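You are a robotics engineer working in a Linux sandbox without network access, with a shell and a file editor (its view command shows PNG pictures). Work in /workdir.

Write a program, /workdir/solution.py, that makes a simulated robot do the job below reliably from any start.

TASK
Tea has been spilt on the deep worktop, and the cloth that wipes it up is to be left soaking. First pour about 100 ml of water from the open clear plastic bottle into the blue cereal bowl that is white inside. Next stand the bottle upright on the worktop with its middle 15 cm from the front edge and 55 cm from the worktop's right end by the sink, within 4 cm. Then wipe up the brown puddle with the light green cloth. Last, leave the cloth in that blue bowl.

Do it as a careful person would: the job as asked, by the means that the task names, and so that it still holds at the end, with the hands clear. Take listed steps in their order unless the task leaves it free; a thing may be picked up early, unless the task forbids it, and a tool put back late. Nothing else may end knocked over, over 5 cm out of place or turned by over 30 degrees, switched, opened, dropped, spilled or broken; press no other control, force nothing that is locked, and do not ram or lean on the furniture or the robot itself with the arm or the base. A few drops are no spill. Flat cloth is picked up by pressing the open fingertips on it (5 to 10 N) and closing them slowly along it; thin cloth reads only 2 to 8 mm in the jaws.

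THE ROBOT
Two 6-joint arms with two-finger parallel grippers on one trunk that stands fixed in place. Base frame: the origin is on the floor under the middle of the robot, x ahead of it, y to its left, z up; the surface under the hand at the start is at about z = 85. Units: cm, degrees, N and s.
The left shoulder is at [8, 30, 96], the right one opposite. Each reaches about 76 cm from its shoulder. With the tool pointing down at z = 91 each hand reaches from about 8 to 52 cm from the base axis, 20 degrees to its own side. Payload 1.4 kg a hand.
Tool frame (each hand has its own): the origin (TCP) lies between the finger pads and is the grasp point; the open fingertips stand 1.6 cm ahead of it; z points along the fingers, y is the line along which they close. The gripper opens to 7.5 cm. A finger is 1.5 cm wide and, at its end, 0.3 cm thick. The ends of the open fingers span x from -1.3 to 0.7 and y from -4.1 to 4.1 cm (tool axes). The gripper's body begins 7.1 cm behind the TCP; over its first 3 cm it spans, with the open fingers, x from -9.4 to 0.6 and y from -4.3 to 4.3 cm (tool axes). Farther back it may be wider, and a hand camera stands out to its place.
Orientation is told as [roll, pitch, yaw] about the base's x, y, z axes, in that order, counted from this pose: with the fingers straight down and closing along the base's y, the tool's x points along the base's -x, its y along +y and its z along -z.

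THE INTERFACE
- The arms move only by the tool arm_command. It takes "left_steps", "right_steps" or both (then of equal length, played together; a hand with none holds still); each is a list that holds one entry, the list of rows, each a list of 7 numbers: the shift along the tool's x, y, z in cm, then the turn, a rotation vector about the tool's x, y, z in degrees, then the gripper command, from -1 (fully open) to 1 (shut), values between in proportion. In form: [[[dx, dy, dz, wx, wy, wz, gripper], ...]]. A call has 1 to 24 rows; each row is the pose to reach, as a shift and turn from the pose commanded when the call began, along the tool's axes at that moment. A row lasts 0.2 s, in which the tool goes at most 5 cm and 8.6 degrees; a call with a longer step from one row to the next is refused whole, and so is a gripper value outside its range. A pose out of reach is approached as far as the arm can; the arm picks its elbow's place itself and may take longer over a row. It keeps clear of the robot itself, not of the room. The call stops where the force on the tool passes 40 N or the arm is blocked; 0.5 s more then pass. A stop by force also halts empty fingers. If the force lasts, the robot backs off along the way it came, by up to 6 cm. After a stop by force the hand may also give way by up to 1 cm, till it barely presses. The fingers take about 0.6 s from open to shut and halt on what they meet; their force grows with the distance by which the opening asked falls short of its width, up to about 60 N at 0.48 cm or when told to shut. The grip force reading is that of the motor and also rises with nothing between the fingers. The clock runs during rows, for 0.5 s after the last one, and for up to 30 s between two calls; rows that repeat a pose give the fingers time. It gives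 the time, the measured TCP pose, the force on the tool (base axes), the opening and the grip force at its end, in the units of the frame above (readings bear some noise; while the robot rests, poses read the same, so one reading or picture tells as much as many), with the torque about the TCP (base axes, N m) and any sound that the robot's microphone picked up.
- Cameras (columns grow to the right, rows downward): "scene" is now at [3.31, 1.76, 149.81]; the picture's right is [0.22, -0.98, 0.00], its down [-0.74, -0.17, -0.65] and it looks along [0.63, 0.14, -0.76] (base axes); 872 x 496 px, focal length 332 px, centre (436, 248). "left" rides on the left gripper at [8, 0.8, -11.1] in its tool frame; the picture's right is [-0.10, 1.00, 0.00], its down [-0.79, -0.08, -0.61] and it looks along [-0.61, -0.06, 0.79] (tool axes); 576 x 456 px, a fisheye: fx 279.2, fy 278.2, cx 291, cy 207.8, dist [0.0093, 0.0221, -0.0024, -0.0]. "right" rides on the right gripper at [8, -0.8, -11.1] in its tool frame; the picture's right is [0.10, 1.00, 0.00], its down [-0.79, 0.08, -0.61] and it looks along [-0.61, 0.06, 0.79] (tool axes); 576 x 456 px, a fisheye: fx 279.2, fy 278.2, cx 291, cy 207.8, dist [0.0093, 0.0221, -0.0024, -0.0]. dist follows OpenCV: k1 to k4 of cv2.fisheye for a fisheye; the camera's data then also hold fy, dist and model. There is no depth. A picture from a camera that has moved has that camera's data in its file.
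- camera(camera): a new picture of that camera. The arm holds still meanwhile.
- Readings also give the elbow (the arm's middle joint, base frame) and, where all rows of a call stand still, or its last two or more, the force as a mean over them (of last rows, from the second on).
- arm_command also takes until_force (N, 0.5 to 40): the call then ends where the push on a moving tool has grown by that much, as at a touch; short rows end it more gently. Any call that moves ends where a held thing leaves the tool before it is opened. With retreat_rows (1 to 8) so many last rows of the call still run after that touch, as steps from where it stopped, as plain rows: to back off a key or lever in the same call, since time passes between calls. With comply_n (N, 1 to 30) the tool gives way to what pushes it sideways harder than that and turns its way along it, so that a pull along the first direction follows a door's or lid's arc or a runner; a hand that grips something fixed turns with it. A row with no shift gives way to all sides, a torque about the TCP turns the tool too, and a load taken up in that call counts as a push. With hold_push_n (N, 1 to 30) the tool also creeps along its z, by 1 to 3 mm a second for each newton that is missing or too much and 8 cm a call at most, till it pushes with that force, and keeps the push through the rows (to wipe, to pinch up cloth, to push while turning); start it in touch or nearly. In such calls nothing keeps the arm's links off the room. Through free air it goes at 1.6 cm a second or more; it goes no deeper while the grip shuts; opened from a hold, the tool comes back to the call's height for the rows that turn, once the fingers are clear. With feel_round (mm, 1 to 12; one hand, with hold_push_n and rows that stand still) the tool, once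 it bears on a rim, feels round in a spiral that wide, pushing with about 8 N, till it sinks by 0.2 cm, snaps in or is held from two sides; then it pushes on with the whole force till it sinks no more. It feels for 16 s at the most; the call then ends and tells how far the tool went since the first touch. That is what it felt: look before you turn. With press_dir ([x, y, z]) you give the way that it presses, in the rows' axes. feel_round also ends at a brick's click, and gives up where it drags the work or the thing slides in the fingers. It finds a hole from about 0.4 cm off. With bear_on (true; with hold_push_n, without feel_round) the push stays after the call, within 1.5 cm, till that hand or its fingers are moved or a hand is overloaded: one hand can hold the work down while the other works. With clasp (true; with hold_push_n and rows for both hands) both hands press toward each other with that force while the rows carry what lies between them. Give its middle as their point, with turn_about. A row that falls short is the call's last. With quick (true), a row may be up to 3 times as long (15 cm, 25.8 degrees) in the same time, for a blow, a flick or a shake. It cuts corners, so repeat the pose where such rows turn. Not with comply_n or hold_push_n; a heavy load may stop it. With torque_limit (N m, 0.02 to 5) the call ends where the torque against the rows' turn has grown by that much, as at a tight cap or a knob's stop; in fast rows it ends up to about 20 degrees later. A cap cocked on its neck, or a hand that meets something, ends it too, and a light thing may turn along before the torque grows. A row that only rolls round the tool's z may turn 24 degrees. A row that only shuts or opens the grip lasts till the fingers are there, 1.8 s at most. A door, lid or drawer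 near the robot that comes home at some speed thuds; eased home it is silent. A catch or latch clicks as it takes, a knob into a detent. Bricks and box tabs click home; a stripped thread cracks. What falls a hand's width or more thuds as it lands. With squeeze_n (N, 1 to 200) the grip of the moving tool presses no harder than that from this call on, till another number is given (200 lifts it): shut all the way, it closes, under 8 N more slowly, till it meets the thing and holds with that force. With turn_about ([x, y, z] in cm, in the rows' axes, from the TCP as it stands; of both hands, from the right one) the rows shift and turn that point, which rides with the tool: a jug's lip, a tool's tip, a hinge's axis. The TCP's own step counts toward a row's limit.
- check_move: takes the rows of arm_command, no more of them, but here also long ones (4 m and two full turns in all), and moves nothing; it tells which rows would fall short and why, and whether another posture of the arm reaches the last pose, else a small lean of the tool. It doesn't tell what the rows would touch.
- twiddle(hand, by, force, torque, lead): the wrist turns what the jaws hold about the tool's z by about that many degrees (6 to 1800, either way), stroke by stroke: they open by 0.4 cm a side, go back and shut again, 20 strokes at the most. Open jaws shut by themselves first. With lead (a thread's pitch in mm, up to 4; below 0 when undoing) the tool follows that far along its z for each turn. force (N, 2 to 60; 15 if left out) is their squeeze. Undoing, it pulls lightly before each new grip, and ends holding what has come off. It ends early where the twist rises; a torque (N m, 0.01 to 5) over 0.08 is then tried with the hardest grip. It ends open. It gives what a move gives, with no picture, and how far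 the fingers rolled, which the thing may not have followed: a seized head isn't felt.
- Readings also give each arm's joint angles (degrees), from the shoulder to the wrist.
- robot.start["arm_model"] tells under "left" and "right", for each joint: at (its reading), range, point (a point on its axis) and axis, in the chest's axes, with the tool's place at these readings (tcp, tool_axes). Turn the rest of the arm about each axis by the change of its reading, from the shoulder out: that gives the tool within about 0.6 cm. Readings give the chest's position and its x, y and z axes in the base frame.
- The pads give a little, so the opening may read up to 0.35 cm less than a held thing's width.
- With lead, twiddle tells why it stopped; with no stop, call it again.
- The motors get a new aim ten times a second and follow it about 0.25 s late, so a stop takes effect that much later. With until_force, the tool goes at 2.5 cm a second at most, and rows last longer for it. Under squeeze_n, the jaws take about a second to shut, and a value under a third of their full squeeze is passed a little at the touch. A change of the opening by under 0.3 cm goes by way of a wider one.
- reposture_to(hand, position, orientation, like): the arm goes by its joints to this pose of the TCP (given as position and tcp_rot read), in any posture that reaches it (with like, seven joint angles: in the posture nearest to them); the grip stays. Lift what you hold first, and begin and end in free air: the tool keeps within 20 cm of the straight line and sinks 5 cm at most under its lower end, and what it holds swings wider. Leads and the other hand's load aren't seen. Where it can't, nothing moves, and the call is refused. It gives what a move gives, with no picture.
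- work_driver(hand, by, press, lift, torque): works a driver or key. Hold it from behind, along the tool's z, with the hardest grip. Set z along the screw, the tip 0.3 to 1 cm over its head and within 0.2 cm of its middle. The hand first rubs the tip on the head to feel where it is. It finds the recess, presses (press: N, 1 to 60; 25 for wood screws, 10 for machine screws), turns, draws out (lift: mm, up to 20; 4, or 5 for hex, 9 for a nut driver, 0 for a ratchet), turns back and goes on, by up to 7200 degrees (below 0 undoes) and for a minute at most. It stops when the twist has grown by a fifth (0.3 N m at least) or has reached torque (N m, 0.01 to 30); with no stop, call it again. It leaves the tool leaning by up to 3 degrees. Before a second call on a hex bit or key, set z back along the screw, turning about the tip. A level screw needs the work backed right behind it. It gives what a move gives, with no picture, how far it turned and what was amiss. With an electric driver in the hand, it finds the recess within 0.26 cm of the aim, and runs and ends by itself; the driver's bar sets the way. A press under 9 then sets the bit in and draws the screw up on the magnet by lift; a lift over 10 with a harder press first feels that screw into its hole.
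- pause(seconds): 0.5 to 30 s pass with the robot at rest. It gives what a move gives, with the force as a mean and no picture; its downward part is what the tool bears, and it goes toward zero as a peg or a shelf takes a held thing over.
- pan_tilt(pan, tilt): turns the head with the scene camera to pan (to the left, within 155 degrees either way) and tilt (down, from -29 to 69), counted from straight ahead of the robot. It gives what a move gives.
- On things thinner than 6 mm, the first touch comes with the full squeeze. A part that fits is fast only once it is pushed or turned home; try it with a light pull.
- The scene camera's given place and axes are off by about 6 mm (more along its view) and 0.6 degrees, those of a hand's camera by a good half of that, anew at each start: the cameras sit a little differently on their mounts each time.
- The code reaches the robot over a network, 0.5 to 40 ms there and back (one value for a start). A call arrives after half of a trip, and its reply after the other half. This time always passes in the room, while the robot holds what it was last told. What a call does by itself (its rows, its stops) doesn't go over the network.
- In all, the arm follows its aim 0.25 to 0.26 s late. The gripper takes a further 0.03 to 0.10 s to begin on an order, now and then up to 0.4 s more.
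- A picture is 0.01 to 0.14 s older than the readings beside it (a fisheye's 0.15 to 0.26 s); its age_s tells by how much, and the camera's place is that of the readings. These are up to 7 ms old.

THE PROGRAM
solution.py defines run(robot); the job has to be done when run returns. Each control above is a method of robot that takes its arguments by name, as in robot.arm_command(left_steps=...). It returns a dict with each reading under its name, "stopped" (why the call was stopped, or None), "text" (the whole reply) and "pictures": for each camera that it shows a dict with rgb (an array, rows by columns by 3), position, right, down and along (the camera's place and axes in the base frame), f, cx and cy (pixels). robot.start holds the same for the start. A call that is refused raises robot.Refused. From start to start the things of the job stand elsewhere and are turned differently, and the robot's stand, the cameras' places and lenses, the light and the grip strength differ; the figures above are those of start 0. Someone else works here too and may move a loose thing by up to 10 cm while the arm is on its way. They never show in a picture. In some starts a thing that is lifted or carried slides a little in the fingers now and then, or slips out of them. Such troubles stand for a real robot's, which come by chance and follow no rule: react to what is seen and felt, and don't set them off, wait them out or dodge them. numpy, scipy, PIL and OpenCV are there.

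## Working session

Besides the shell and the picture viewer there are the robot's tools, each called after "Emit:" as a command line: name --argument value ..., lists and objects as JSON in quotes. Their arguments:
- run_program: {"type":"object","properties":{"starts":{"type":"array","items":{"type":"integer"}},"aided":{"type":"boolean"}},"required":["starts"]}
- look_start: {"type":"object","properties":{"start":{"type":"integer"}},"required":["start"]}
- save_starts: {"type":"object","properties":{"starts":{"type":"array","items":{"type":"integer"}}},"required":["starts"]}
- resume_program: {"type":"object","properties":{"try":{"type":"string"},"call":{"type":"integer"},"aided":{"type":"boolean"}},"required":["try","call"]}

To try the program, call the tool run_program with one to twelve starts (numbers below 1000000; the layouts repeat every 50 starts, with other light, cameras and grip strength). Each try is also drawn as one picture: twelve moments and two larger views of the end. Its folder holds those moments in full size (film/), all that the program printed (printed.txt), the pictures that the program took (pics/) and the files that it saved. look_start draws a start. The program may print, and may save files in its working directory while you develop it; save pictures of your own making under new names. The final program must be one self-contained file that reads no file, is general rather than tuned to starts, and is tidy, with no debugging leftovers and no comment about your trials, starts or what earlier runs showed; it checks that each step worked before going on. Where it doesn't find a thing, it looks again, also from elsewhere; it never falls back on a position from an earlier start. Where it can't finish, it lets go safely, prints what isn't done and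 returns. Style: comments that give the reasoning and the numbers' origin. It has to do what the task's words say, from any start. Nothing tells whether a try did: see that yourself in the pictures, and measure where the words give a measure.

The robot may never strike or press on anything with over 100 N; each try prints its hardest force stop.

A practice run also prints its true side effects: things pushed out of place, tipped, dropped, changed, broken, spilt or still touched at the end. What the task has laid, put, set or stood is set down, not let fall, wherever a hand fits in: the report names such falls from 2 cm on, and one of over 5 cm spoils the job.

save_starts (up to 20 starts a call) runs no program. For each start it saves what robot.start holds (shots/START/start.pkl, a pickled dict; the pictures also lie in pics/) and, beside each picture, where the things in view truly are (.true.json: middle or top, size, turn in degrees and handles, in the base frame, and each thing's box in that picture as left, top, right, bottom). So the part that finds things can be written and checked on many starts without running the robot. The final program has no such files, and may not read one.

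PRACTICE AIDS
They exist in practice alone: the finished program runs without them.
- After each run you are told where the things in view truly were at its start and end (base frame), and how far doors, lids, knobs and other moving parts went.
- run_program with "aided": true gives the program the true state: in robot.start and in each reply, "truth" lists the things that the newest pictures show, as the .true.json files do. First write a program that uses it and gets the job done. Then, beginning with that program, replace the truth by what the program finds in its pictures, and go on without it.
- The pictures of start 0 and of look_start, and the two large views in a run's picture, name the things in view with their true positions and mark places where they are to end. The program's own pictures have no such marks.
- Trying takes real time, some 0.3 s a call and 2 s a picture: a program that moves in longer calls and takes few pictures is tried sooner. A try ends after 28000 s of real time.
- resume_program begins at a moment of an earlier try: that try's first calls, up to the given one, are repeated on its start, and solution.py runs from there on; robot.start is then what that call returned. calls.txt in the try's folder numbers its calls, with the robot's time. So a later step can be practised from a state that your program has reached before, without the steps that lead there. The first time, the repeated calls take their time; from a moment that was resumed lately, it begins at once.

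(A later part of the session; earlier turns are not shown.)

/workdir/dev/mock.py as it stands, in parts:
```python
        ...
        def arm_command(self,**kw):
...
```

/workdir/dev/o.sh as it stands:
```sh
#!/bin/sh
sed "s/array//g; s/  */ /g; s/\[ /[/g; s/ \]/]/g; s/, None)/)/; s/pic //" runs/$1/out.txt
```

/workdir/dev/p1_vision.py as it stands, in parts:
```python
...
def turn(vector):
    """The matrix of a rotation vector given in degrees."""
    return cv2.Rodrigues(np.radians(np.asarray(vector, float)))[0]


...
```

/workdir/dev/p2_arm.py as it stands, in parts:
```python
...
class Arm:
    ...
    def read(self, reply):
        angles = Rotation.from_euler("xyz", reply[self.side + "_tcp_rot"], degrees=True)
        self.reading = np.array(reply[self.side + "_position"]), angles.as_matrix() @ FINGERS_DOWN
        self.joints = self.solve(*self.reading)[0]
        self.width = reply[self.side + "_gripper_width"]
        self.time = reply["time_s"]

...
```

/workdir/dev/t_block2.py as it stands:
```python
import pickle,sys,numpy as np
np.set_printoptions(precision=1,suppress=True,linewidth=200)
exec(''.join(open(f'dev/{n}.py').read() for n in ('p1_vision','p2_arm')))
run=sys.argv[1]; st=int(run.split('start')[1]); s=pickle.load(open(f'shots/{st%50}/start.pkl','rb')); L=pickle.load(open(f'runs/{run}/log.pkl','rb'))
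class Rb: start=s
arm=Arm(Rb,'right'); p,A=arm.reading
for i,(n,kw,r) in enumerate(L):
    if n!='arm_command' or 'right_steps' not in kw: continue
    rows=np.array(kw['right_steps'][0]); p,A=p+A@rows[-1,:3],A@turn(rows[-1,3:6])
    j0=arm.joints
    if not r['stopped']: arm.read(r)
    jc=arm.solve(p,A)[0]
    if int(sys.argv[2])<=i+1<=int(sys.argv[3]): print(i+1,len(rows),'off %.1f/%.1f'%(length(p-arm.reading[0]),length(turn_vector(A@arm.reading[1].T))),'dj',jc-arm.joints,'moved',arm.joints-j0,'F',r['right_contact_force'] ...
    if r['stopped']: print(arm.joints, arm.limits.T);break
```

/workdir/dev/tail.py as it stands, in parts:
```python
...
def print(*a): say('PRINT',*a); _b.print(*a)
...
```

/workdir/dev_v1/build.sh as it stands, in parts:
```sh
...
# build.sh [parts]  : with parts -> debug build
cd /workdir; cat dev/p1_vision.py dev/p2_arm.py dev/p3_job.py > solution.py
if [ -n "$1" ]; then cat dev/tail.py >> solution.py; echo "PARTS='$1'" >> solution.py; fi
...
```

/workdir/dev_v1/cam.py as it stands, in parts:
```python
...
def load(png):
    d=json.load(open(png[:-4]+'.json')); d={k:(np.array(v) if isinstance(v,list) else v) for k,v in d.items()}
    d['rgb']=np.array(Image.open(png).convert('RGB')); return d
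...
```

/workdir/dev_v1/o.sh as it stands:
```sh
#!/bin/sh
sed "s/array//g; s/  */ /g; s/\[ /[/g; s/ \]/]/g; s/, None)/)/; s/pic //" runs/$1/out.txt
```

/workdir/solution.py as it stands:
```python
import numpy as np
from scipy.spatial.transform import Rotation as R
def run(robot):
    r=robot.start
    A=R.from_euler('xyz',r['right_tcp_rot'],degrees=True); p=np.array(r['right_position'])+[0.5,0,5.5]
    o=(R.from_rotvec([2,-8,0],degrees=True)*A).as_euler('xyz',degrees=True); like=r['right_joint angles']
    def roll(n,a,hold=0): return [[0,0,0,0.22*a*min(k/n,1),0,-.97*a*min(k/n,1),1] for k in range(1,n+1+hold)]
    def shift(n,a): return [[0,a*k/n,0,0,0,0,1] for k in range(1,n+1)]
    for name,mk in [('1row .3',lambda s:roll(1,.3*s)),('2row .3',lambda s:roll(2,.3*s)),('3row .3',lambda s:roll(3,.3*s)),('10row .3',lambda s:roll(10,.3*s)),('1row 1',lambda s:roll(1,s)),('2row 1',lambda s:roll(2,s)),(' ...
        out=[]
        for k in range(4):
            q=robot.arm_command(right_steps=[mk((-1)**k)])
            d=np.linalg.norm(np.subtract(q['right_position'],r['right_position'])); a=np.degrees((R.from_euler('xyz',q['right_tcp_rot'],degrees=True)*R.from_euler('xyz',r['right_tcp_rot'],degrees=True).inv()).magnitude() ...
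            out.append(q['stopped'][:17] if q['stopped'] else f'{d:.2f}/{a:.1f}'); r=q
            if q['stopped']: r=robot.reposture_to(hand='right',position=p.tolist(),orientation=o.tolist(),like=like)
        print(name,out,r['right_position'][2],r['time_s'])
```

```bash
cd /workdir && python3 dev/t_block2.py 010_start22 30 41 | cut -c1-120; sed -n '39,46p' runs/010_start22/calls.txt; python3 - <<'E'
import pickle,sys,numpy as np
exec(''.join(open(f'dev/{n}.py').read() for n in ('p1_vision','p2_arm')))
s=pickle.load(open(f'shots/22/start.pkl','rb')); L=pickle.load(open(f'runs/010_start22/log.pkl','rb'))
class Rb: start=s
arm=Arm(Rb,'right'); p,A=arm.reading
for i,(n,kw,r) in enumerate(L[:42]):
    if n=='arm_command' and 'right_steps' in kw:
        rows=np.array(kw['right_steps'][0]); p,A=p+A@rows[-1,:3],A@turn(rows[-1,3:6])
src=f'''
import numpy as np
from scipy.spatial.transform import Rotation as R
np.set_printoptions(precision=1,suppress=True,linewidth=200)
D=R.from_matrix(np.diag([-1.,1,-1]))
P0=np.array({p.tolist()}); A0=R.from_matrix({A.tolist()})
def run(robot):
    out=open('out.txt','w'); r=robot.start; p,A=P0,A0
    pose=lambda r:(np.array(r['right_position']),R.from_euler('xyz',r['right_tcp_rot'],degrees=True)*D)
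    like=r['right_joint angles']
    def go(p,A): return robot.reposture_to(hand='right',position=p.tolist(),orientation=(A*D).as_euler('xyz',degrees=True).tolist(),like=like)
    def call(name,d,w,n,hold=0,how=None,**o):
        nonlocal p,A,r
        d,w=np.array(d,float),np.array(w,float); m0=pose(r)
        dl,wl=A.inv().apply(d),A.inv().apply(w); p,A=p+d,R.from_rotvec(w,degrees=True)*A
        if how: q=go(p,A)
        else: q=robot.arm_command(right_steps=[[[*(dl*min(k/n,1)),*(wl*min(k/n,1)),1] for k in range(1,n+hold+1)]],**o)
        m=pose(q); lag=lambda m:'%.2f/%.2f'%(np.linalg.norm(p-m[0]),np.degrees((A*m[1].inv()).magnitude()))
        print(name,d,w,n,'lag',lag(m0),'>',lag(m),'mv',(m[0]-m0[0]).round(2).tolist(),(m[1]*m0[1].inv()).as_rotvec(degrees=True),'dt %.1f'%(q['time_s']-r['time_s']),(q['stopped'] or '')[:17],file=out,flush=True)
        r=q
        if q['stopped']: r=go(p,A); print('   back',lag(pose(r)),r['stopped'],file=out)
    Z=[0,0,0]
    for a in (.1,.2,.3,.6):
        for s in (1,-1): call('y',[0,a*s,0],Z,3)
        for s in (1,-1): call('z',[0,0,a*s],Z,3)
    for a in (.3,.6,.9,1.2,2):
        for s in (1,-1): call('roll',Z,[a*s,0,0],3)
        for s in (-1,1): call('pitch',Z,[0,a*s,0],3)
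    for name,o in (('comply',dict(comply_n=30)),('until',dict(until_force=40)),('quick',dict(quick=True)),('hold',dict(hold=1)),('repost',dict(how=1))):
        for s in (1,-1): call(name,[0,0,.3*s],Z,3,**o)
        for s in (-1,1): call(name,Z,[0,1.2*s,0],3,**o)
'''
open('solution.py','w').write(src)
E
```

```text
30 4 off 0.7/0.9 dj [ 0.   1.2 -1.4  1.2 -0.1  0.1] moved [ -0.1   9.4 -15.5   5.6  -0.2   0.3] F [-8.2, -1.7, -0.4] [-0
31 1 off 0.7/0.8 dj [-0.   1.  -0.8  0.5 -0.3  0.2] moved [ 0.   0.2 -0.7  0.7  0.2 -0. ] F [-3.9, -1.3, 0.8] [0.04, -0.
34 5 off 5.5/8.2 dj [ 0.  -1.5 -2.5 -4.2 -0.1  0.2] moved [-0.1 -0.3 -0.7  1.3 -0.3  0. ] F [-0.4, -0.8, -5.9] [-0.01, -
35 4 off 7.0/9.6 dj [ 0.  -2.9 -2.4 -4.4 -0.2  0.1] moved [-0.  -0.5 -3.9  5.8  0.1  0. ] F [0.0, -0.8, -8.5] [0.0, -0.1
38 5 off 5.9/9.5 dj [-0.3 -2.6 -0.7 -6.1 -0.3  0.4] moved [ -0.7 -13.3  10.9  -5.2  -2.2   4. ] F [3.2, 1.3, -4.2] [-0.0
40 5 off 4.9/8.8 dj [-0.3 -2.7 -0.3 -5.8 -0.6  0. ] moved [ -3.1 -16.3  21.7  -4.  -22.1  -5. ] F [5.5, 1.2, -5.1] [0.01
41 14 off 4.4/8.6 dj [ 0.  -0.8 -0.8 -6.8  0.1 -1.6] moved [ 11.8   6.9   5.2 -20.1  23.3 -56.5] F [-2.0, -2.0, -2.4] [0
[ 25.   25.1 119.5 -56.2  93.1 -77.2] [[-147.  -87.   10.  -87.    3. -117.]
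 [ 172.  117.  174.   87.  177.  117.]]
39 36.2 s camera
40 37.8 s arm_command
41 41.1 s arm_command
42 42.2 s pause
43 42.2 s camera
44 42.4 s camera
45 43.6 s arm_command
46 44.9 s arm_command
```

Emit:
resume_program --try "010_start22" --call 42

```text
start 22: the program ran to its end; ended at 107 s after 57 calls; force stops 0; side effects: water bottle tipped; water bottle is still touched; picture: runs/012_start22/film.png
truly, at the start (base frame, cm): water bottle middle [69.6, -13.4, 95.6], turned -56.0 degrees; cereal bowl middle [50.8, 0.8, 88.4], turned 177.0 degrees; deep worktop top [75.0, -1.0, 85.0], turned -90.0 degrees; light green cloth middle [67.8, 14.9, 86.2], its own corners [[71.5, 22.6, 85.4], [75.4, 16.4, 85.3], [71.4, 19.2, 86.7], [73.8, 21.0, 85.3]], 31% lying open; lid middle [43.0, -10.0, 85.6], turned -90.0 degrees; mug middle [67.5, -42.5, 89.7], turned 110.0 degrees; top left drawer middle [58.1, 49.0, 68.3], slid to 0.0 (shut 0.0, open 42.0); bin handle middle [73.6, 38.0, 94.6], turned to -0.0 degrees (shut 0.0, open 147.0); bin pedal middle [75.3, 38.0, 87.1], turned to -0.0 degrees (shut 0.0, open 7.0); top right drawer middle [58.1, -3.0, 68.3], slid to 0.0 (shut 0.0, open 42.0); teaspoon middle [68.5, -53.5, 85.7], turned -5.0 degrees; milk jug middle [78.5, -47.5, 90.0], turned 10.0 degrees; kitchen scale tare button middle [80.9, -39.0, 86.9], slid to -0.0 (shut 0.0, open 0.2); bin liner middle [80.9, 37.8, 102.0]; pedal bin middle [83.5, 38.0, 98.6], turned -90.0 degrees
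truly, at the end (base frame, cm): water bottle middle [59.5, -10.5, 102.2], turned -21.0 degrees; cereal bowl middle [50.8, 0.8, 88.4], turned 177.0 degrees; deep worktop top [75.0, -1.0, 85.0], turned -90.0 degrees; light green cloth middle [67.8, 14.9, 86.2], its own corners [[71.5, 22.6, 85.4], [75.4, 16.4, 85.3], [71.4, 19.2, 86.7], [73.8, 21.0, 85.3]], 31% lying open; soap dispenser pump middle [83.0, -12.5, 100.8], slid to -0.0 (shut 0.0, open 1.3); lid middle [43.0, -10.0, 85.6], turned -90.0 degrees; soap dispenser middle [84.0, -12.5, 91.8], turned 0.0 degrees; top right drawer middle [58.1, -3.0, 68.3], slid to 0.0 (shut 0.0, open 42.0); mug middle [67.5, -42.5, 89.7], turned 110.0 degrees; water bowl middle [89.5, 7.5, 89.2], turned -90.0 degrees; sponge middle [95.0, -10.0, 86.6]; top left drawer middle [58.1, 49.0, 68.3], slid to 0.0 (shut 0.0, open 42.0); bin handle middle [73.6, 38.0, 94.6], turned to -0.0 degrees (shut 0.0, open 147.0); kitchen scale middle [89.5, -33.5, 85.9], turned -90.0 degrees; milk jug middle [78.5, -47.5, 90.0], turned 10.0 degrees; bin pedal middle [75.3, 38.0, 87.1], turned to -0.0 degrees (shut 0.0, open 7.0)
truly, parts that move: top left drawer slides from 0 (shut) to 420 (open) mm: 0 at the start, 0 to 0 on the way, 0 at the end; bin handle turns from 0 (shut) to 147 (open) degrees: -0 at the start, -0 to -0 on the way, -0 at the end; bin pedal turns from 0 (shut) to 7 (open) degrees: -0 at the start, -0 to -0 on the way, -0 at the end; top right drawer slides from 0 (shut) to 420 (open) mm: 0 at the start, 0 to 0 on the way, 0 at the end; kitchen scale tare button slides from 0 (shut) to 2 (open) mm: -0 at the start, -0 to -0 on the way, -0 at the end; soap dispenser pump slides from 0 (shut) to 13 (open) mm: -0 at the start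, -0 to -0 on the way, -0 at the end
```

```bash
cd /workdir && sed 's/\[0\. 0\. 0\.\]//; s/  */ /g' runs/012_start22/out.txt
```

```text
y [0. 0.1 0. ] 3 lag 4.37/8.60 > 4.39/8.60 mv [0.0, 0.0, -0.02] [0. 0. 0.] dt 1.1 
y [ 0. -0.1 0. ] 3 lag 4.38/8.60 > 4.48/8.69 mv [0.02, -0.04, -0.1] [-0. 0.1 0.1] dt 1.2 
z [0. 0. 0.1] 3 lag 4.58/8.69 > 4.57/8.69 mv [-0.01, 0.05, 0.01] [0. 0. 0.] dt 1.1 
z [ 0. 0. -0.1] 3 lag 4.47/8.69 > 4.48/8.69 mv [0.0, -0.03, -0.01] [0. 0. 0.] dt 1.1 
y [0. 0.2 0. ] 3 lag 4.49/8.69 > 4.57/8.69 mv [-0.03, 0.09, -0.08] [0. 0. 0.] dt 1.2 
y [ 0. -0.2 0. ] 3 lag 4.57/8.69 > 4.57/8.69 mv [0.0, -0.03, 0.0] [ 0. -0. -0.1] dt 1.1 
z [0. 0. 0.2] 3 lag 4.76/8.69 > 4.75/8.69 mv [0.0, 0.0, 0.01] [0. 0. 0.] dt 1.2 
z [ 0. 0. -0.2] 3 lag 4.56/8.69 > 4.60/8.77 mv [0.0, 0.02, -0.04] [-0. 0.1 0.1] dt 1.1 
y [0. 0.3 0. ] 3 lag 4.60/8.77 > 4.66/8.77 mv [-0.07, 0.17, -0.06] [0. 0. 0.] dt 1.2 
y [ 0. -0.3 0. ] 3 lag 4.66/8.77 > 4.66/8.85 mv [0.03, -0.11, 0.0] [-0. 0.1 -0. ] dt 1.1 
z [0. 0. 0.3] 3 lag 4.96/8.85 > 4.92/8.74 mv [0.05, -0.1, 0.03] [-0.2 -0.2 -0.1] dt 1.2 
z [ 0. 0. -0.3] 3 lag 4.62/8.74 > 4.64/8.57 mv [-0.03, -0.04, -0.01] [ 0.1 -0.2 -0. ] dt 1.1 
y [0. 0.6 0. ] 3 lag 4.68/8.57 > 5.01/8.91 mv [-0.1, 0.47, -0.36] [-0.1 0.3 0.2] dt 1.1 
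y [ 0. -0.6 0. ] 3 lag 5.02/8.91 > 5.01/8.91 mv [0.09, -0.25, -0.01] [-0. 0. -0.1] dt 1.2 
z [0. 0. 0.6] 3 lag 5.61/8.91 > 5.50/8.91 mv [0.03, -0.08, 0.1] [0. 0. 0.] dt 1.2 
z [ 0. 0. -0.6] 3 lag 4.91/8.91 > 4.97/8.91 mv [0.0, 0.01, -0.06] [0. 0. 0.] dt 1.1 
roll [0.3 0. 0. ] 3 lag 4.97/8.99 > 4.93/8.90 mv [-0.01, 0.02, 0.04] [ 0. -0.1 0. ] dt 1.1 
roll [-0.3 0. 0. ] 3 lag 4.93/8.82 > 4.94/8.82 mv [0.0, 0.0, -0.01] [0. 0. 0.] dt 1.2 
pitch [ 0. -0.3 0. ] 3 lag 4.94/9.12 > 4.95/9.12 mv [0.01, -0.01, -0.01] [0. 0. 0.] dt 1.1 
pitch [0. 0.3 0. ] 3 lag 4.95/8.82 > 4.96/8.82 mv [0.0, -0.01, -0.01] [0. 0. 0.] dt 1.2 
roll [0.6 0. 0. ] 3 lag 4.96/8.99 > 4.81/8.67 mv [0.01, 0.02, 0.15] [ 0.3 -0.2 0.1] dt 1.1 
roll [-0.6 0. 0. ] 3 lag 4.81/8.52 > 4.80/8.49 mv [-0.02, 0.02, 0.01] [-0.2 -0.1 -0.2] dt 1.2 
pitch [ 0. -0.6 0. ] 3 lag 4.80/9.07 > 4.68/8.71 mv [0.05, 0.02, 0.12] [-0.1 -0.4 0.2] dt 1.1 
pitch [0. 0.6 0. ] 3 lag 4.68/8.13 > 4.69/8.13 mv [0.0, 0.0, -0.01] [0. 0. 0.] dt 1.2 
roll [0.9 0. 0. ] 3 lag 4.69/8.41 > 4.68/8.28 mv [-0.06, 0.03, 0.01] [ 0.6 0.1 -0. ] dt 1.1 
roll [-0.9 0. 0. ] 3 lag 4.68/8.06 > 4.76/8.19 mv [0.01, -0.05, -0.08] [-0.2 0.1 -0.1] dt 1.2 
pitch [ 0. -0.9 0. ] 3 lag 4.76/9.07 > 4.57/8.51 mv [0.04, 0.04, 0.19] [-0.2 -0.6 0.3] dt 1.1 
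pitch [0. 0.9 0. ] 3 lag 4.57/7.64 > 4.67/7.97 mv [0.01, -0.03, -0.1] [-0.1 0.3 0. ] dt 1.1 
roll [1.2 0. 0. ] 3 lag 4.67/8.36 > 4.70/8.38 mv [-0.01, -0.01, -0.03] [0.6 0.2 0. ] dt 1.2 
roll [-1.2 0. 0. ] 3 lag 4.70/8.07 > 4.85/8.30 mv [-0.05, -0.01, -0.15] [-0.2 0.2 -0. ] dt 1.1 
pitch [ 0. -1.2 0. ] 3 lag 4.85/9.48 > 4.68/8.97 mv [-0.01, 0.08, 0.17] [-0.3 -0.6 0. ] dt 1.2 
pitch [0. 1.2 0. ] 3 lag 4.68/7.81 > 4.76/8.06 mv [0.03, -0.06, -0.08] [-0.1 0.2 -0. ] dt 1.1 
roll [2. 0. 0.] 3 lag 4.76/8.78 > 8.69/16.03 mv [-0.65, -0.14, -3.89] [-0.7 7.5 -0.2] dt 1.7 stopped in row 3 
 back 6.05/10.02 None
roll [-2. 0. 0.] 3 lag 6.05/9.67 > 5.92/9.24 mv [0.04, 0.0, 0.13] [-1.6 -0.7 0.1] dt 1.1 
pitch [ 0. -2. 0.] 3 lag 5.92/11.19 > 5.05/9.03 mv [0.12, 0.02, 0.86] [ 0.3 -2.1 0.1] dt 1.1 
pitch [0. 2. 0.] 3 lag 5.05/7.09 > 5.75/8.88 mv [-0.11, -0.04, -0.69] [-0.5 1.7 0. ] dt 1.2 
comply [0. 0. 0.3] 3 lag 6.05/8.88 > 6.05/9.13 mv [0.03, 0.02, -0.01] [-0.1 0.2 -0. ] dt 1.1 
comply [ 0. 0. -0.3] 3 lag 5.75/9.13 > 5.77/9.13 mv [0.0, -0.01, -0.02] [0. 0. 0.] dt 1.2 
comply [ 0. -1.2 0. ] 3 lag 5.77/10.29 > 5.49/9.61 mv [0.02, 0.14, 0.29] [ 0.2 -0.7 0.1] dt 1.1 
comply [0. 1.2 0. ] 3 lag 5.49/8.45 > 5.78/9.20 mv [0.0, -0.16, -0.3] [-0.3 0.7 -0.2] dt 1.2 
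until [0. 0. 0.3] 3 lag 6.08/9.20 > 6.13/9.46 mv [0.0, 0.0, -0.05] [-0.1 0.2 0.1] dt 1.1 
until [ 0. 0. -0.3] 3 lag 5.83/9.46 > 5.84/9.45 mv [0.03, -0.04, -0.01] [ 0. -0. -0.1] dt 1.2 
until [ 0. -1.2 0. ] 3 lag 5.84/10.61 > 5.34/9.27 mv [0.07, 0.07, 0.5] [ 0.5 -1.3 0.1] dt 1.1 
until [0. 1.2 0. ] 3 lag 5.34/8.11 > 5.62/8.87 mv [-0.06, -0.05, -0.28] [-0.3 0.7 0.1] dt 1.2 
quick [0. 0. 0.3] 3 lag 5.92/8.87 > 6.05/9.29 mv [-0.02, 0.0, -0.13] [-0.2 0.4 -0. ] dt 1.1 
quick [ 0. 0. -0.3] 3 lag 5.75/9.29 > 5.75/9.29 mv [-0.02, 0.04, 0.0] [0. 0. 0.] dt 1.2 
quick [ 0. -1.2 0. ] 3 lag 5.75/10.44 > 5.46/9.69 mv [0.05, 0.02, 0.29] [ 0.3 -0.7 -0.1] dt 1.1 
quick [0. 1.2 0. ] 3 lag 5.46/8.53 > 5.65/9.12 mv [-0.01, -0.03, -0.19] [-0.2 0.5 0.2] dt 1.2 
hold [0. 0. 0.3] 3 lag 5.95/9.12 > 6.08/9.38 mv [-0.02, 0.01, -0.13] [-0.1 0.2 -0. ] dt 1.3 
hold [ 0. 0. -0.3] 3 lag 5.78/9.38 > 5.78/9.38 mv [-0.01, 0.01, 0.0] [0. 0. 0.] dt 1.3 
hold [ 0. -1.2 0. ] 3 lag 5.78/10.53 > 5.49/9.86 mv [0.08, -0.01, 0.29] [ 0.2 -0.6 -0. ] dt 1.4 
hold [0. 1.2 0. ] 3 lag 5.49/8.70 > 5.77/9.37 mv [-0.11, 0.06, -0.28] [-0.2 0.6 -0.1] dt 1.3 
repost [0. 0. 0.3] 3 lag 6.07/9.37 > 6.11/9.71 mv [0.03, -0.04, -0.04] [-0.1 0.3 0. ] dt 0.8 
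repost [ 0. 0. -0.3] 3 lag 5.81/9.71 > 5.83/9.71 mv [0.05, -0.02, -0.02] [0. 0. 0.] dt 0.7 
repost [ 0. -1.2 0. ] 3 lag 5.83/10.86 > 5.24/9.43 mv [0.05, 0.01, 0.59] [ 0.4 -1.4 0.1] dt 0.8 
repost [0. 1.2 0. ] 3 lag 5.24/8.27 > 5.66/9.37 mv [-0.08, -0.02, -0.42] [-0.3 1.1 -0.2] dt 0.7 
```

```bash
cd /workdir && sed -n '74,77p' runs/012_start22/calls.txt; python3 - <<'E'
s=open('solution.py').read()
s=s.replace("    Z=[0,0,0]\n","    Z=[0,0,0]\n    p=pose(r)[0]+[0.5,0,5.5]; A=R.from_rotvec([2,-8,0],degrees=True)*pose(r)[1]; go(*pose(r)); r=go(p,A)\n")
s=s.replace("'dt %.1f'%(q['time_s']-r['time_s'])","'F',r['right_contact_force'],q['right_contact_force']")
s=s[:s.index("    for a in (.1,.2,.3,.6)")]+'''    for name,o in (('plain',{}),('plain',{}),('comply',dict(comply_n=30)),('until',dict(until_force=40)),('quick',dict(quick=True)),('hold',dict(hold=1)),('torq',dict(torque_limit=5)),('repost',dict(how=1)),('plain',{})):
        for s in (1,-1,1,-1): call(name,[0,.3*s,0],[0.01,0,0] if name=='torq' else Z,2,**o)
    for a in (0,0,.05,.1): call('small',[0,a,0],Z,2)
'''
open('solution.py','w').write(s)
E
```

```text
74 78.8 s arm_command
75 80.5 s arm_command
76 81.3 s reposture_to
77 82.4 s arm_command
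```

Emit:
resume_program --try "010_start22" --call 37

```text
start 22: the program ran to its end; ended at 84 s after 50 calls; force stops 0; side effects: water bottle is still touched; picture: runs/013_start22/film.png
truly, at the start (base frame, cm): water bottle middle [69.6, -13.4, 95.6], turned -56.0 degrees; cereal bowl middle [50.8, 0.8, 88.4], turned 177.0 degrees; deep worktop top [75.0, -1.0, 85.0], turned -90.0 degrees; light green cloth middle [67.8, 14.9, 86.2], its own corners [[71.5, 22.6, 85.4], [75.4, 16.4, 85.3], [71.4, 19.2, 86.7], [73.8, 21.0, 85.3]], 31% lying open; lid middle [43.0, -10.0, 85.6], turned -90.0 degrees; mug middle [67.5, -42.5, 89.7], turned 110.0 degrees; top left drawer middle [58.1, 49.0, 68.3], slid to 0.0 (shut 0.0, open 42.0); bin handle middle [73.6, 38.0, 94.6], turned to -0.0 degrees (shut 0.0, open 147.0); bin pedal middle [75.3, 38.0, 87.1], turned to -0.0 degrees (shut 0.0, open 7.0); top right drawer middle [58.1, -3.0, 68.3], slid to 0.0 (shut 0.0, open 42.0); teaspoon middle [68.5, -53.5, 85.7], turned -5.0 degrees; milk jug middle [78.5, -47.5, 90.0], turned 10.0 degrees; kitchen scale tare button middle [80.9, -39.0, 86.9], slid to -0.0 (shut 0.0, open 0.2); bin liner middle [80.9, 37.8, 102.0]; pedal bin middle [83.5, 38.0, 98.6], turned -90.0 degrees
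truly, at the end (base frame, cm): water bottle middle [69.0, -13.3, 96.6], turned -57.0 degrees; cereal bowl middle [50.8, 0.8, 88.4], turned 177.0 degrees; deep worktop top [75.0, -1.0, 85.0], turned -90.0 degrees; light green cloth middle [67.8, 14.9, 86.2], its own corners [[71.5, 22.6, 85.4], [75.4, 16.4, 85.3], [71.4, 19.2, 86.7], [73.8, 21.0, 85.3]], 31% lying open; soap dispenser pump middle [83.0, -12.5, 100.8], slid to -0.0 (shut 0.0, open 1.3); soap dispenser middle [84.0, -12.5, 91.8], turned 0.0 degrees; sponge middle [95.0, -10.0, 86.6]; lid middle [43.0, -10.0, 85.6], turned -90.0 degrees; kitchen scale tare button middle [80.9, -39.0, 86.9], slid to -0.0 (shut 0.0, open 0.2); water bowl middle [89.5, 7.5, 89.2], turned -90.0 degrees; kitchen scale middle [89.5, -33.5, 85.9], turned -90.0 degrees; mug middle [67.5, -42.5, 89.7], turned 110.0 degrees; top right drawer middle [58.1, -3.0, 68.3], slid to 0.0 (shut 0.0, open 42.0); milk jug middle [78.5, -47.5, 90.0], turned 10.0 degrees; top left drawer middle [58.1, 49.0, 68.3], slid to 0.0 (shut 0.0, open 42.0); bin handle middle [73.6, 38.0, 94.6], turned to -0.0 degrees (shut 0.0, open 147.0)
truly, parts that move: top left drawer slides from 0 (shut) to 420 (open) mm: 0 at the start, 0 to 0 on the way, 0 at the end; bin handle turns from 0 (shut) to 147 (open) degrees: -0 at the start, -0 to -0 on the way, -0 at the end; bin pedal turns from 0 (shut) to 7 (open) degrees: -0 at the start, -0 to -0 on the way, -0 at the end; top right drawer slides from 0 (shut) to 420 (open) mm: 0 at the start, 0 to 0 on the way, 0 at the end; kitchen scale tare button slides from 0 (shut) to 2 (open) mm: -0 at the start, -0 to -0 on the way, -0 at the end; soap dispenser pump slides from 0 (shut) to 13 (open) mm: -0 at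 the start, -0 to -0 on the way, -0 at the end
```

```bash
cd /workdir && sed 's/\[0\. 0\. 0\.\]//; s/  */ /g' runs/013_start22/out.txt; tail -3 runs/013_start22/printed.txt
```

```text
plain [0. 0.3 0. ] 2 lag 6.88/9.85 > 6.90/9.95 mv [-0.04, 0.13, -0.03] [-0.1 0.1 0. ] F [10.8, 4.3, -5.3] [5.3, 0.5, -5.3] 
plain [ 0. -0.3 0. ] 2 lag 6.89/9.95 > 6.39/9.35 mv [0.08, -0.15, 0.5] [ 0.2 -0.6 -0. ] F [5.3, 0.5, -5.3] [6.9, 1.5, -4.6] 
plain [0. 0.3 0. ] 2 lag 6.41/9.35 > 6.41/9.35 mv [-0.02, 0.16, -0.01] [-0. -0. 0.] F [6.9, 1.5, -4.6] [2.9, 0.8, -5.2] 
plain [ 0. -0.3 0. ] 2 lag 6.40/9.35 > 6.32/9.25 mv [0.01, -0.17, 0.08] [ 0.1 -0.1 -0.1] F [2.9, 0.8, -5.2] [7.6, 1.5, -3.5] 
plain [0. 0.3 0. ] 2 lag 6.34/9.25 > 6.35/9.25 mv [-0.05, 0.13, -0.01] [-0. -0. 0.1] F [7.6, 1.5, -3.5] [3.8, 0.6, -4.0] 
plain [ 0. -0.3 0. ] 2 lag 6.34/9.25 > 6.31/9.25 mv [0.04, -0.13, 0.03] [ 0. 0. -0.] F [3.8, 0.6, -4.0] [4.7, 1.0, -4.6] 
plain [0. 0.3 0. ] 2 lag 6.32/9.25 > 6.33/9.25 mv [-0.05, 0.16, -0.01] [-0. 0. 0.1] F [4.7, 1.0, -4.6] [3.4, 1.1, -5.1] 
plain [ 0. -0.3 0. ] 2 lag 6.32/9.25 > 6.23/9.15 mv [0.05, -0.17, 0.09] [ 0. -0.1 -0.2] F [3.4, 1.1, -5.1] [12.6, 4.8, -3.6] 
comply [0. 0.3 0. ] 2 lag 6.25/9.15 > 6.28/9.25 mv [-0.04, 0.16, -0.04] [-0. 0.1 0.2] F [12.6, 4.8, -3.6] [3.7, 0.8, -4.6] 
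comply [ 0. -0.3 0. ] 2 lag 6.27/9.25 > 6.23/9.15 mv [0.03, -0.14, 0.04] [ 0. -0.1 -0.1] F [3.7, 0.8, -4.6] [5.2, 2.1, -4.5] 
comply [0. 0.3 0. ] 2 lag 6.25/9.15 > 6.25/9.15 mv [-0.05, 0.15, -0.01] [ 0. -0. 0.1] F [5.2, 2.1, -4.5] [6.3, 1.4, -5.3] 
comply [ 0. -0.3 0. ] 2 lag 6.24/9.15 > 6.21/9.15 mv [0.07, -0.23, 0.03] [ 0. -0. -0.2] F [6.3, 1.4, -5.3] [10.6, 3.8, -3.9] 
until [0. 0.3 0. ] 2 lag 6.23/9.15 > 6.25/9.15 mv [-0.07, 0.26, -0.03] [-0. -0. 0.1] F [10.6, 3.8, -3.9] [2.1, -0.1, -4.0] 
until [ 0. -0.3 0. ] 2 lag 6.24/9.15 > 6.24/9.15 mv [0.04, -0.15, 0.0] [ 0. -0. -0.1] F [2.1, -0.1, -4.0] [3.6, 0.9, -4.4] 
until [0. 0.3 0. ] 2 lag 6.26/9.15 > 6.22/9.15 mv [-0.04, 0.14, 0.03] [0. 0. 0.1] F [3.6, 0.9, -4.4] [2.9, 0.4, -4.7] 
until [ 0. -0.3 0. ] 2 lag 6.21/9.15 > 7.33/11.15 mv [-0.37, -0.33, -1.06] [-0.6 1.9 -0.1] F [2.9, 0.4, -4.7] [-2.6, -1.6, -0.2] stopped in row 2 
 back 6.53/9.65 None
quick [0. 0.3 0. ] 2 lag 6.55/9.65 > 7.38/11.15 mv [-0.29, 0.02, -0.8] [-0.4 1.4 0.2] F [3.4, 0.3, -6.6] [-1.3, -0.4, -0.6] stopped in row 2 
 back 6.72/9.95 None
quick [ 0. -0.3 0. ] 2 lag 6.71/9.95 > 6.59/9.65 mv [0.13, -0.17, 0.11] [ 0.1 -0.3 -0. ] F [8.0, 1.6, -5.2] [4.9, 1.0, -4.9] 
quick [0. 0.3 0. ] 2 lag 6.61/9.65 > 6.57/9.55 mv [-0.03, 0.2, 0.03] [-0. -0.1 0. ] F [4.9, 1.0, -4.9] [1.7, 0.2, -6.8] 
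quick [ 0. -0.3 0. ] 2 lag 6.56/9.55 > 7.40/11.15 mv [-0.29, -0.22, -0.8] [-0.4 1.5 -0.1] F [1.7, 0.2, -6.8] [-1.4, 0.4, 0.0] stopped in row 2 
 back 6.73/9.85 None
hold [0. 0.3 0. ] 2 lag 6.75/9.85 > 7.44/11.15 mv [-0.26, -0.01, -0.66] [-0.4 1.2 0. ] F [-4.7, -1.6, -6.2] [-0.7, -0.1, -0.7] stopped in row 3 
 back 6.66/9.65 None
hold [ 0. -0.3 0. ] 2 lag 6.65/9.65 > 6.58/9.55 mv [0.06, -0.18, 0.07] [ 0. -0.1 -0.1] F [-7.3, -2.8, -6.3] [0.3, 0.2, -6.1] 
hold [0. 0.3 0. ] 2 lag 6.60/9.55 > 7.46/11.15 mv [-0.34, 0.01, -0.82] [-0.4 1.5 0.1] F [0.3, 0.2, -6.1] [-1.2, -0.5, -0.8] stopped in row 3 
 back 6.91/10.15 None
hold [ 0. -0.3 0. ] 2 lag 6.90/10.15 > 6.71/9.95 mv [0.09, -0.24, 0.18] [ 0. -0.2 -0.1] F [-7.1, -2.2, -5.6] [10.1, 3.3, -6.2] 
torq [0. 0.3 0. ] 2 lag 6.74/9.95 > 7.48/11.25 mv [-0.29, 0.11, -0.71] [-0.4 1.3 0.1] F [10.1, 3.3, -6.2] [-1.4, -0.1, -0.2] stopped in row 2 
 back 6.82/10.16 None
torq [ 0. -0.3 0. ] 2 lag 6.80/10.16 > 7.45/11.26 mv [-0.16, -0.22, -0.62] [-0.2 1.1 -0.1] F [4.0, 1.9, -6.4] [-0.5, -0.7, -0.3] stopped in row 2 
 back 6.62/9.76 None
torq [0. 0.3 0. ] 2 lag 6.65/9.76 > 6.60/9.66 mv [-0.03, 0.17, 0.04] [ 0. -0.1 0.1] F [1.6, 1.2, -5.8] [-1.8, -0.1, -6.1] 
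torq [ 0. -0.3 0. ] 2 lag 6.58/9.66 > 7.46/11.26 mv [-0.3, -0.22, -0.83] [-0.4 1.5 -0.1] F [-1.8, -0.1, -6.1] [-1.7, -0.4, -0.5] stopped in row 2 
 back 6.64/9.76 None
repost [0. 0.3 0. ] 2 lag 6.66/9.76 > 6.35/9.36 mv [0.11, 0.18, 0.29] [ 0.1 -0.4 0.1] F [-0.8, -0.8, -7.8] [5.1, 0.6, -4.3] 
repost [ 0. -0.3 0. ] 2 lag 6.34/9.36 > 6.36/9.36 mv [0.05, -0.21, -0.03] [ 0. 0. -0.2] F [5.1, 0.6, -4.3] [1.3, 0.7, -6.0] 
repost [0. 0.3 0. ] 2 lag 6.38/9.36 > 6.37/9.36 mv [-0.05, 0.2, 0.01] [ 0. -0. 0.2] F [1.3, 0.7, -6.0] [0.6, 0.6, -4.9] 
repost [ 0. -0.3 0. ] 2 lag 6.35/9.36 > 6.31/9.36 mv [0.05, -0.18, 0.04] [ 0. -0. -0.1] F [0.6, 0.6, -4.9] [1.4, 0.0, -5.7] 
plain [0. 0.3 0. ] 2 lag 6.33/9.36 > 6.34/9.36 mv [-0.05, 0.18, -0.01] [-0. 0. 0.1] F [1.4, 0.0, -5.7] [-1.0, -0.9, -5.6] 
plain [ 0. -0.3 0. ] 2 lag 6.33/9.36 > 6.30/9.36 mv [0.04, -0.12, 0.02] [ 0. -0. -0.1] F [-1.0, -0.9, -5.6] [3.6, 0.8, -4.3] 
plain [0. 0.3 0. ] 2 lag 6.32/9.36 > 6.33/9.36 mv [-0.06, 0.14, -0.01] [-0. 0. 0.1] F [3.6, 0.8, -4.3] [-0.5, -0.8, -4.9] 
plain [ 0. -0.3 0. ] 2 lag 6.32/9.36 > 6.26/9.36 mv [0.07, -0.14, 0.05] [ 0. -0. -0.1] F [-0.5, -0.8, -4.9] [2.3, 0.1, -4.3] 
small [0. 0. 0.] 2 lag 6.26/9.36 > 6.26/9.26 mv [0.0, 0.0, 0.0] [ 0. -0.1 0. ] F [2.3, 0.1, -4.3] [1.3, 0.4, -4.4] 
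small [0. 0. 0.] 2 lag 6.26/9.26 > 6.25/9.26 mv [0.0, 0.0, 0.01] [0. 0. 0.] F [1.3, 0.4, -4.4] [1.7, 0.5, -4.8] 
small [0. 0.1 0. ] 2 lag 6.25/9.26 > 6.24/9.26 mv [0.01, -0.03, 0.01] [0. 0. 0.] F [1.7, 0.5, -4.8] [1.3, 1.1, -5.3] 
small [0. 0.1 0. ] 2 lag 6.25/9.26 > 6.23/9.26 mv [-0.02, 0.07, 0.02] [0. 0. 0.] F [1.3, 1.1, -5.3] [3.5, 1.0, -5.3] 
```

```bash
cd /workdir && dev/o.sh 010_start10 | sed -n 5,42p | cut -c1-130; echo; dev/o.sh 010_start22 | grep -A2 "right" | grep -v "^--" | grep -v "t=" | cut -c1-110
```

```text
 [6] scene ('water', [65.2, -35.1, 95.6], 0) ('cerea', [54.8, -8.9, 88.4], 0) ('light', [62.8, 9.9, 86.2])
 [8] scene
 [10] scene
 [12] scene
 head_mount [-0.32 -0.16 -0.28 0.5 0.45 0.83]
 [13] scene
 find_bottle_place [45.25 -30.38]
 [15] scene
 find_bottle [66.18 -35.34]
 [16] scene
 find_bowl [55.45 -8.92]
[17] t=16.1 r p [50. -33.47 97.52] lean 70 err [-0.25 0.46 0.02] [-0. -0.1 0.7] F 0.0 w 7.51 3s
 [18] scene
 find_bottle [66.15 -35.27]
 [20] right
 fit_label [65.02 -35.94 89.59 -0.09 0.05 0.99 0.76]
PRINT Setback: the bottle is no longer where it stood.
[21] t=19.8 r p [32.9 -32.19 99.24] lean 70 err [-0. 0.2 0.24] [-0. -0.4 0.1] F 0.0 w 7.51 4s
[22] t=21.4 r p [31.76 -44.55 98.66] lean 70 err [-0.23 0.45 -0.34] [0.2 0.4 1.1] F 0.0 w 7.51 2s
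 [23] scene
 find_bottle [66.11 -35.31]
 [24] scene
 find_bowl [55.46 -8.93]
[25] t=23.6 r p [50.58 -30.61 97.71] lean 70 err [-0.23 0.01 0.21] [-0.2 -0.2 -0.1] F 0.0 w 7.51 3s
 [26] scene
 find_bottle None
 [28] right
 fit_label [65.18 -35.09 89.37 -0.1 0.02 0.99 0.8]
PRINT Setback: the bottle is no longer where it stood.
[29] t=27.3 r p [34.07 -25.44 99.32] lean 70 err [0.28 -0.04 0.32] [0.2 -0.2 0.] F 0.0 w 7.51 3s
[30] t=29.2 r p [31.93 -44.9 98.58] lean 70 err [-0.06 0.1 -0.42] [0.3 0.3 0.5] F 0.0 w 7.51 3s
 [31] scene
 find_bottle [66.12 -35.33]
 [32] scene
 find_bowl [55.46 -8.93]
[33] t=31.3 r p [50.14 -37.55 97.97] lean 71 err [-0.1 -0.29 0.47] [0.1 -0.7 -0.6] F 0.0 w 7.51 2s
 [34] scene
 find_bottle [66.11 -35.3]

 [20] right
 fit_label [69.27 -12.82 87.53 -0.03 -0. 1. 0.8]
 slack right [-0.02 0.13 0.17 3.49 0.1 0.15]
 [24] right
 fit_label [68.2 -13.22 85.23 -0.01 -0. 1. 0.85]
 slack right [-0. 0.09 0.12 4.09 -0. 0.05]
 [29] right
 fit_label [68.63 -12.93 85.2 -0.02 -0.01 1. 0.82]
 slack right [-0.02 0.07 0.09 4.62 0.12 -0.2]
 [33] right ('water', [69.6, -13.3, 95.7], 0)
 fit_label [68.76 -13.93 85.45 0.03 0.11 0.99 0.64]
 hold [-0.69 0.13 0.69] [-0.95 0.1 -0.29]
 [37] right ('water', [69.6, -13.2, 97.1], 2)
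 fit_label [67.58 -14.05 87.11 0.13 0.12 0.98 0.68]
 hold [-0.34 0.1 0.6] [-0.97 0.08 -0.22]
 [43] right ('water', [59.5, -10.8, 103.5], 56)
 fit_label [63.73 -17.71 98.5 -0.48 0.73 0.48 0.76]
 hold [-0.31 0. 0.53] [-0.97 0.09 -0.22]
PRINT Setback: stopped in row 3 (right hand): the arm was blocked; the commanded pose is now the measured one.
 [67] right ('water', [51.1, -25.1, 105.2], 8)
 fit_label [51.05 -25.07 95.12 -0.03 0.01 1. 0.68]
 hold [-0.63 0.15 0.73] [-0.96 0.1 -0.27]
 [70] right ('water', [50.8, -25.3, 98.4], 7)
 fit_label [49.5 -25.21 87.96 0.07 -0. 1. 0.66]
 hold [-0.34 0.11 0.58] [-0.97 0.08 -0.21]
 [82] right
 fit_label [50.54 -24.42 84.62 0.02 0.02 1. 0.85]
 slack right [-0.04 0.05 0.13 3.86 0.18 0.45]
 [86] right
 fit_label [50.53 -24.38 85.06 0.02 0.01 1. 0.88]
 slack right [-0.02 0.09 0.16 3.8 0.03 0.39]
 [89] right
 fit_label [50.4 -24.33 85.02 0.04 0. 1. 0.86]
 slack right [-0.02 0.12 0.21 3.6 0.02 0.34]
 [93] right ('water', [52.2, -24.1, 95.7], 0)
 fit_label [50.66 -24.38 85.12 0.06 0.01 1. 0.76]
 hold [-0.17 0.07 0.32] [-0.96 0.01 -0.29]
 [97] right ('water', [52.4, -24.2, 98.9], 1)
 fit_label [51.45 -24.38 88.72 0.01 0. 1. 0.71]
 hold [-0.4 0.02 0.42] [-0.94 -0. -0.33]
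 [103] right ('water', [60.0, -10.8, 103.8], 62)
 fit_label [64.29 -18.04 99.24 -0.51 0.72 0.47 0.82]
 hold [-0.26 -0.07 0.33] [-0.94 0. -0.33]
 [138] right
 fit_label [63.71 -17.57 97.1 -0.5 0.73 0.46 0.83]
 hold [-0.3 -0.07 0.32] [-0.94 0. -0.34]
 [143] right ('water', [51.5, -25.1, 105.4], 1)
 fit_label [50.52 -25.25 95.06 0.01 0.01 1. 0.75]
 hold [-0.31 0.04 0.35] [-0.94 0. -0.33]
 [146] right ('water', [51.2, -25.1, 98.4], 1)
 fit_label [50.34 -25.54 88.02 -0.01 0.04 1. 0.71]
 hold [-0.31 0.07 0.42] [-0.94 0.03 -0.33]
```

```bash
cd /workdir && for s in 3 9 30 32 37 61; do echo $s; dev/o.sh 010_start$s | grep -E "hold|slack" | tr -d '\n' | cut -c1-900; echo; done
```

```text
3
 slack right [-0.05 0.05 0.02 0.79 0.45 -0.51] slack right [-0.03 0.09 0.06 0.61 0.27 -0.56] slack right [0.04 0.06 0.04 1.07 0.04 -1.07] hold [0.15 0.02 -0.15] [-0.95 0.02 -0.32] hold [0.16 0.01 -0.19] [-0.95 0.02 -0.32] hold [0.15 -0.19 -0.18] [-0.94 0.01 -0.34] hold [0.21 -0.15 -0.2] [-0.95 0.01 -0.33] hold [0.13 -0.03 -0.21] [-0.95 0.02 -0.32] hold [0.15 0.05 -0.2] [-0.95 0.03 -0.32] slack left [-0.13 0.25 0.24 1.45 0.98 -0.67]

9
 slack right [-0. -0.15 -0.17 -4.43 -0.02 -0.36] slack right [-0.03 -0.14 -0.15 -4.55 0.17 -0.65] slack right [-0.04 -0.08 -0.09 -4.85 0.13 -0.42] hold [-0.33 0.21 0.82] [-0.96 0.07 -0.26] hold [-0.36 0.18 0.86] [-0.97 0.05 -0.25] hold [-0.06 0.08 0.67] [-0.97 0.05 -0.22] hold [-0.07 0.12 0.74] [-0.98 0.07 -0.21] hold [-0.29 0.26 0.87] [-0.97 0.07 -0.24] hold [-0.09 0.19 0.71] [-0.98 0.07 -0.21] slack left [-0.05 0.02 -0.01 -1.42 0.13 0.55]

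30
 slack right [-0.01 0.05 0.06 1.35 0.35 -1.23] slack right [0.01 0.05 0.05 1.6 0.17 -1.03] slack right [0.02 0.1 0.09 1.4 0.08 -0.79] hold [-0.14 -0.03 0.3] [-0.94 -0.01 -0.33] hold [-0.06 -0.06 0.33] [-0.96 -0.02 -0.29] hold [0.15 -0.06 0.16] [-0.95 -0.01 -0.31] hold [0.15 -0.08 0.16] [-0.95 -0.01 -0.32] hold [0.19 -0.05 0.12] [-0.95 -0.01 -0.3] hold [0.16 -0.07 0.14] [-0.95 -0.01 -0.31] hold [-0.08 0.09 0.33] [-0.97 0.04 -0.22] hold [0.21 -0.06 0.03] [-0.95 -0.03 -0.31] slack right [-0.01 0.04 0.05 1.15 0.36 -1.3] slack right [0.02 0.04 0.03 1.37 -0. -0.89] slack right [0.03 0.1 0.1 1.1 -0.03 -0.78] hold [0.09 -0.04 0.28] [-0.96 -0.01 -0.29] hold [-0. -0.04 0.33] [-0.95 -0.01 -0.31]

32
 slack right [0.09 0.02 -0.01 0.89 -0.3 -1.54] slack right [0.05 0.08 0.05 0.93 0. -1.09] slack right [-0.02 0.11 0.07 0.89 0.34 -1.15] hold [-0.29 0.04 0.73] [-0.94 -0.01 -0.33] hold [-0.24 0.03 0.74] [-0.95 -0.02 -0.31] hold [-0.28 -0.04 0.68] [-0.94 -0. -0.35] hold [-0.22 -0.09 0.71] [-0.94 -0.01 -0.34] hold [-0.25 0.03 0.73] [-0.95 -0.01 -0.32] hold [-0.26 0.02 0.7] [-0.94 0. -0.33] slack left [-0.03 0.07 0.05 0.01 0.62 -0.49]

37
 slack right [-0. -0.05 -0.04 -0.92 0.2 -0.92] slack right [-0. -0. -0.01 -0.84 0.19 -0.81] slack right [-0.01 0.06 0.05 -1.08 0.23 -0.84] hold [-0.1 0.01 0.38] [-0.94 -0.01 -0.33] hold [-0.12 0.02 0.4] [-0.95 -0.01 -0.32] hold [-0.09 -0.16 0.45] [-0.94 -0.02 -0.33] hold [-0.11 -0.14 0.42] [-0.94 -0.01 -0.34] hold [-0.07 0. 0.37] [-0.95 -0.02 -0.32] hold [0.07 -0.01 0.3] [-0.94 -0.01 -0.33] slack left [0.14 -0.04 -0.05 -2.18 -1.2 0.94]

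61
 slack right [-0.02 -0.03 -0.06 -0.47 0.31 -0.87] slack right [-0.02 0.06 0.03 -0.77 0.29 -0.99] slack right [-0.02 0.09 0.06 -0.76 0.29 -1.03] hold [-0.15 0.11 0.45] [-0.95 -0.01 -0.31] hold [-0.11 0.07 0.46] [-0.95 -0.02 -0.32] slack right [-0.02 -0.01 -0.02 -0.72 0.32 -0.93] slack right [0.02 0.06 0.04 -0.84 0.08 -0.95] slack right [0.05 -0. 0. -0.11 0.04 -1.16] hold [0.18 0.03 0.01] [-0.95 -0.02 -0.31] slack right [-0.02 0.01 -0.01 -0.68 0.38 -0.93] slack right [-0.01 0.07 0.04 -0.82 0.3 -0.93] slack right [-0.03 0.17 0.13 -1.21 0.28 -0.83] hold [-0.28 0.15 0.21] [-0.94 -0.01 -0.35] hold [-0.21 0.07 0.17] [-0.94 -0.02 -0.34] hold [-0.04 0.02 0.17] [-0.94 -0.01 -0.33] hold [-0.02 0.03 0.16] [-0.94 -0.01 -0.33] hold [-0.01 0.09 0.11] [-0.94 -0.01 -0.33] hold [0.04 0.11 0.17] [-0.95 -0. -0.32] slack left [-0.1 0.15 0.11 0.21 0.68 -0.13]
```

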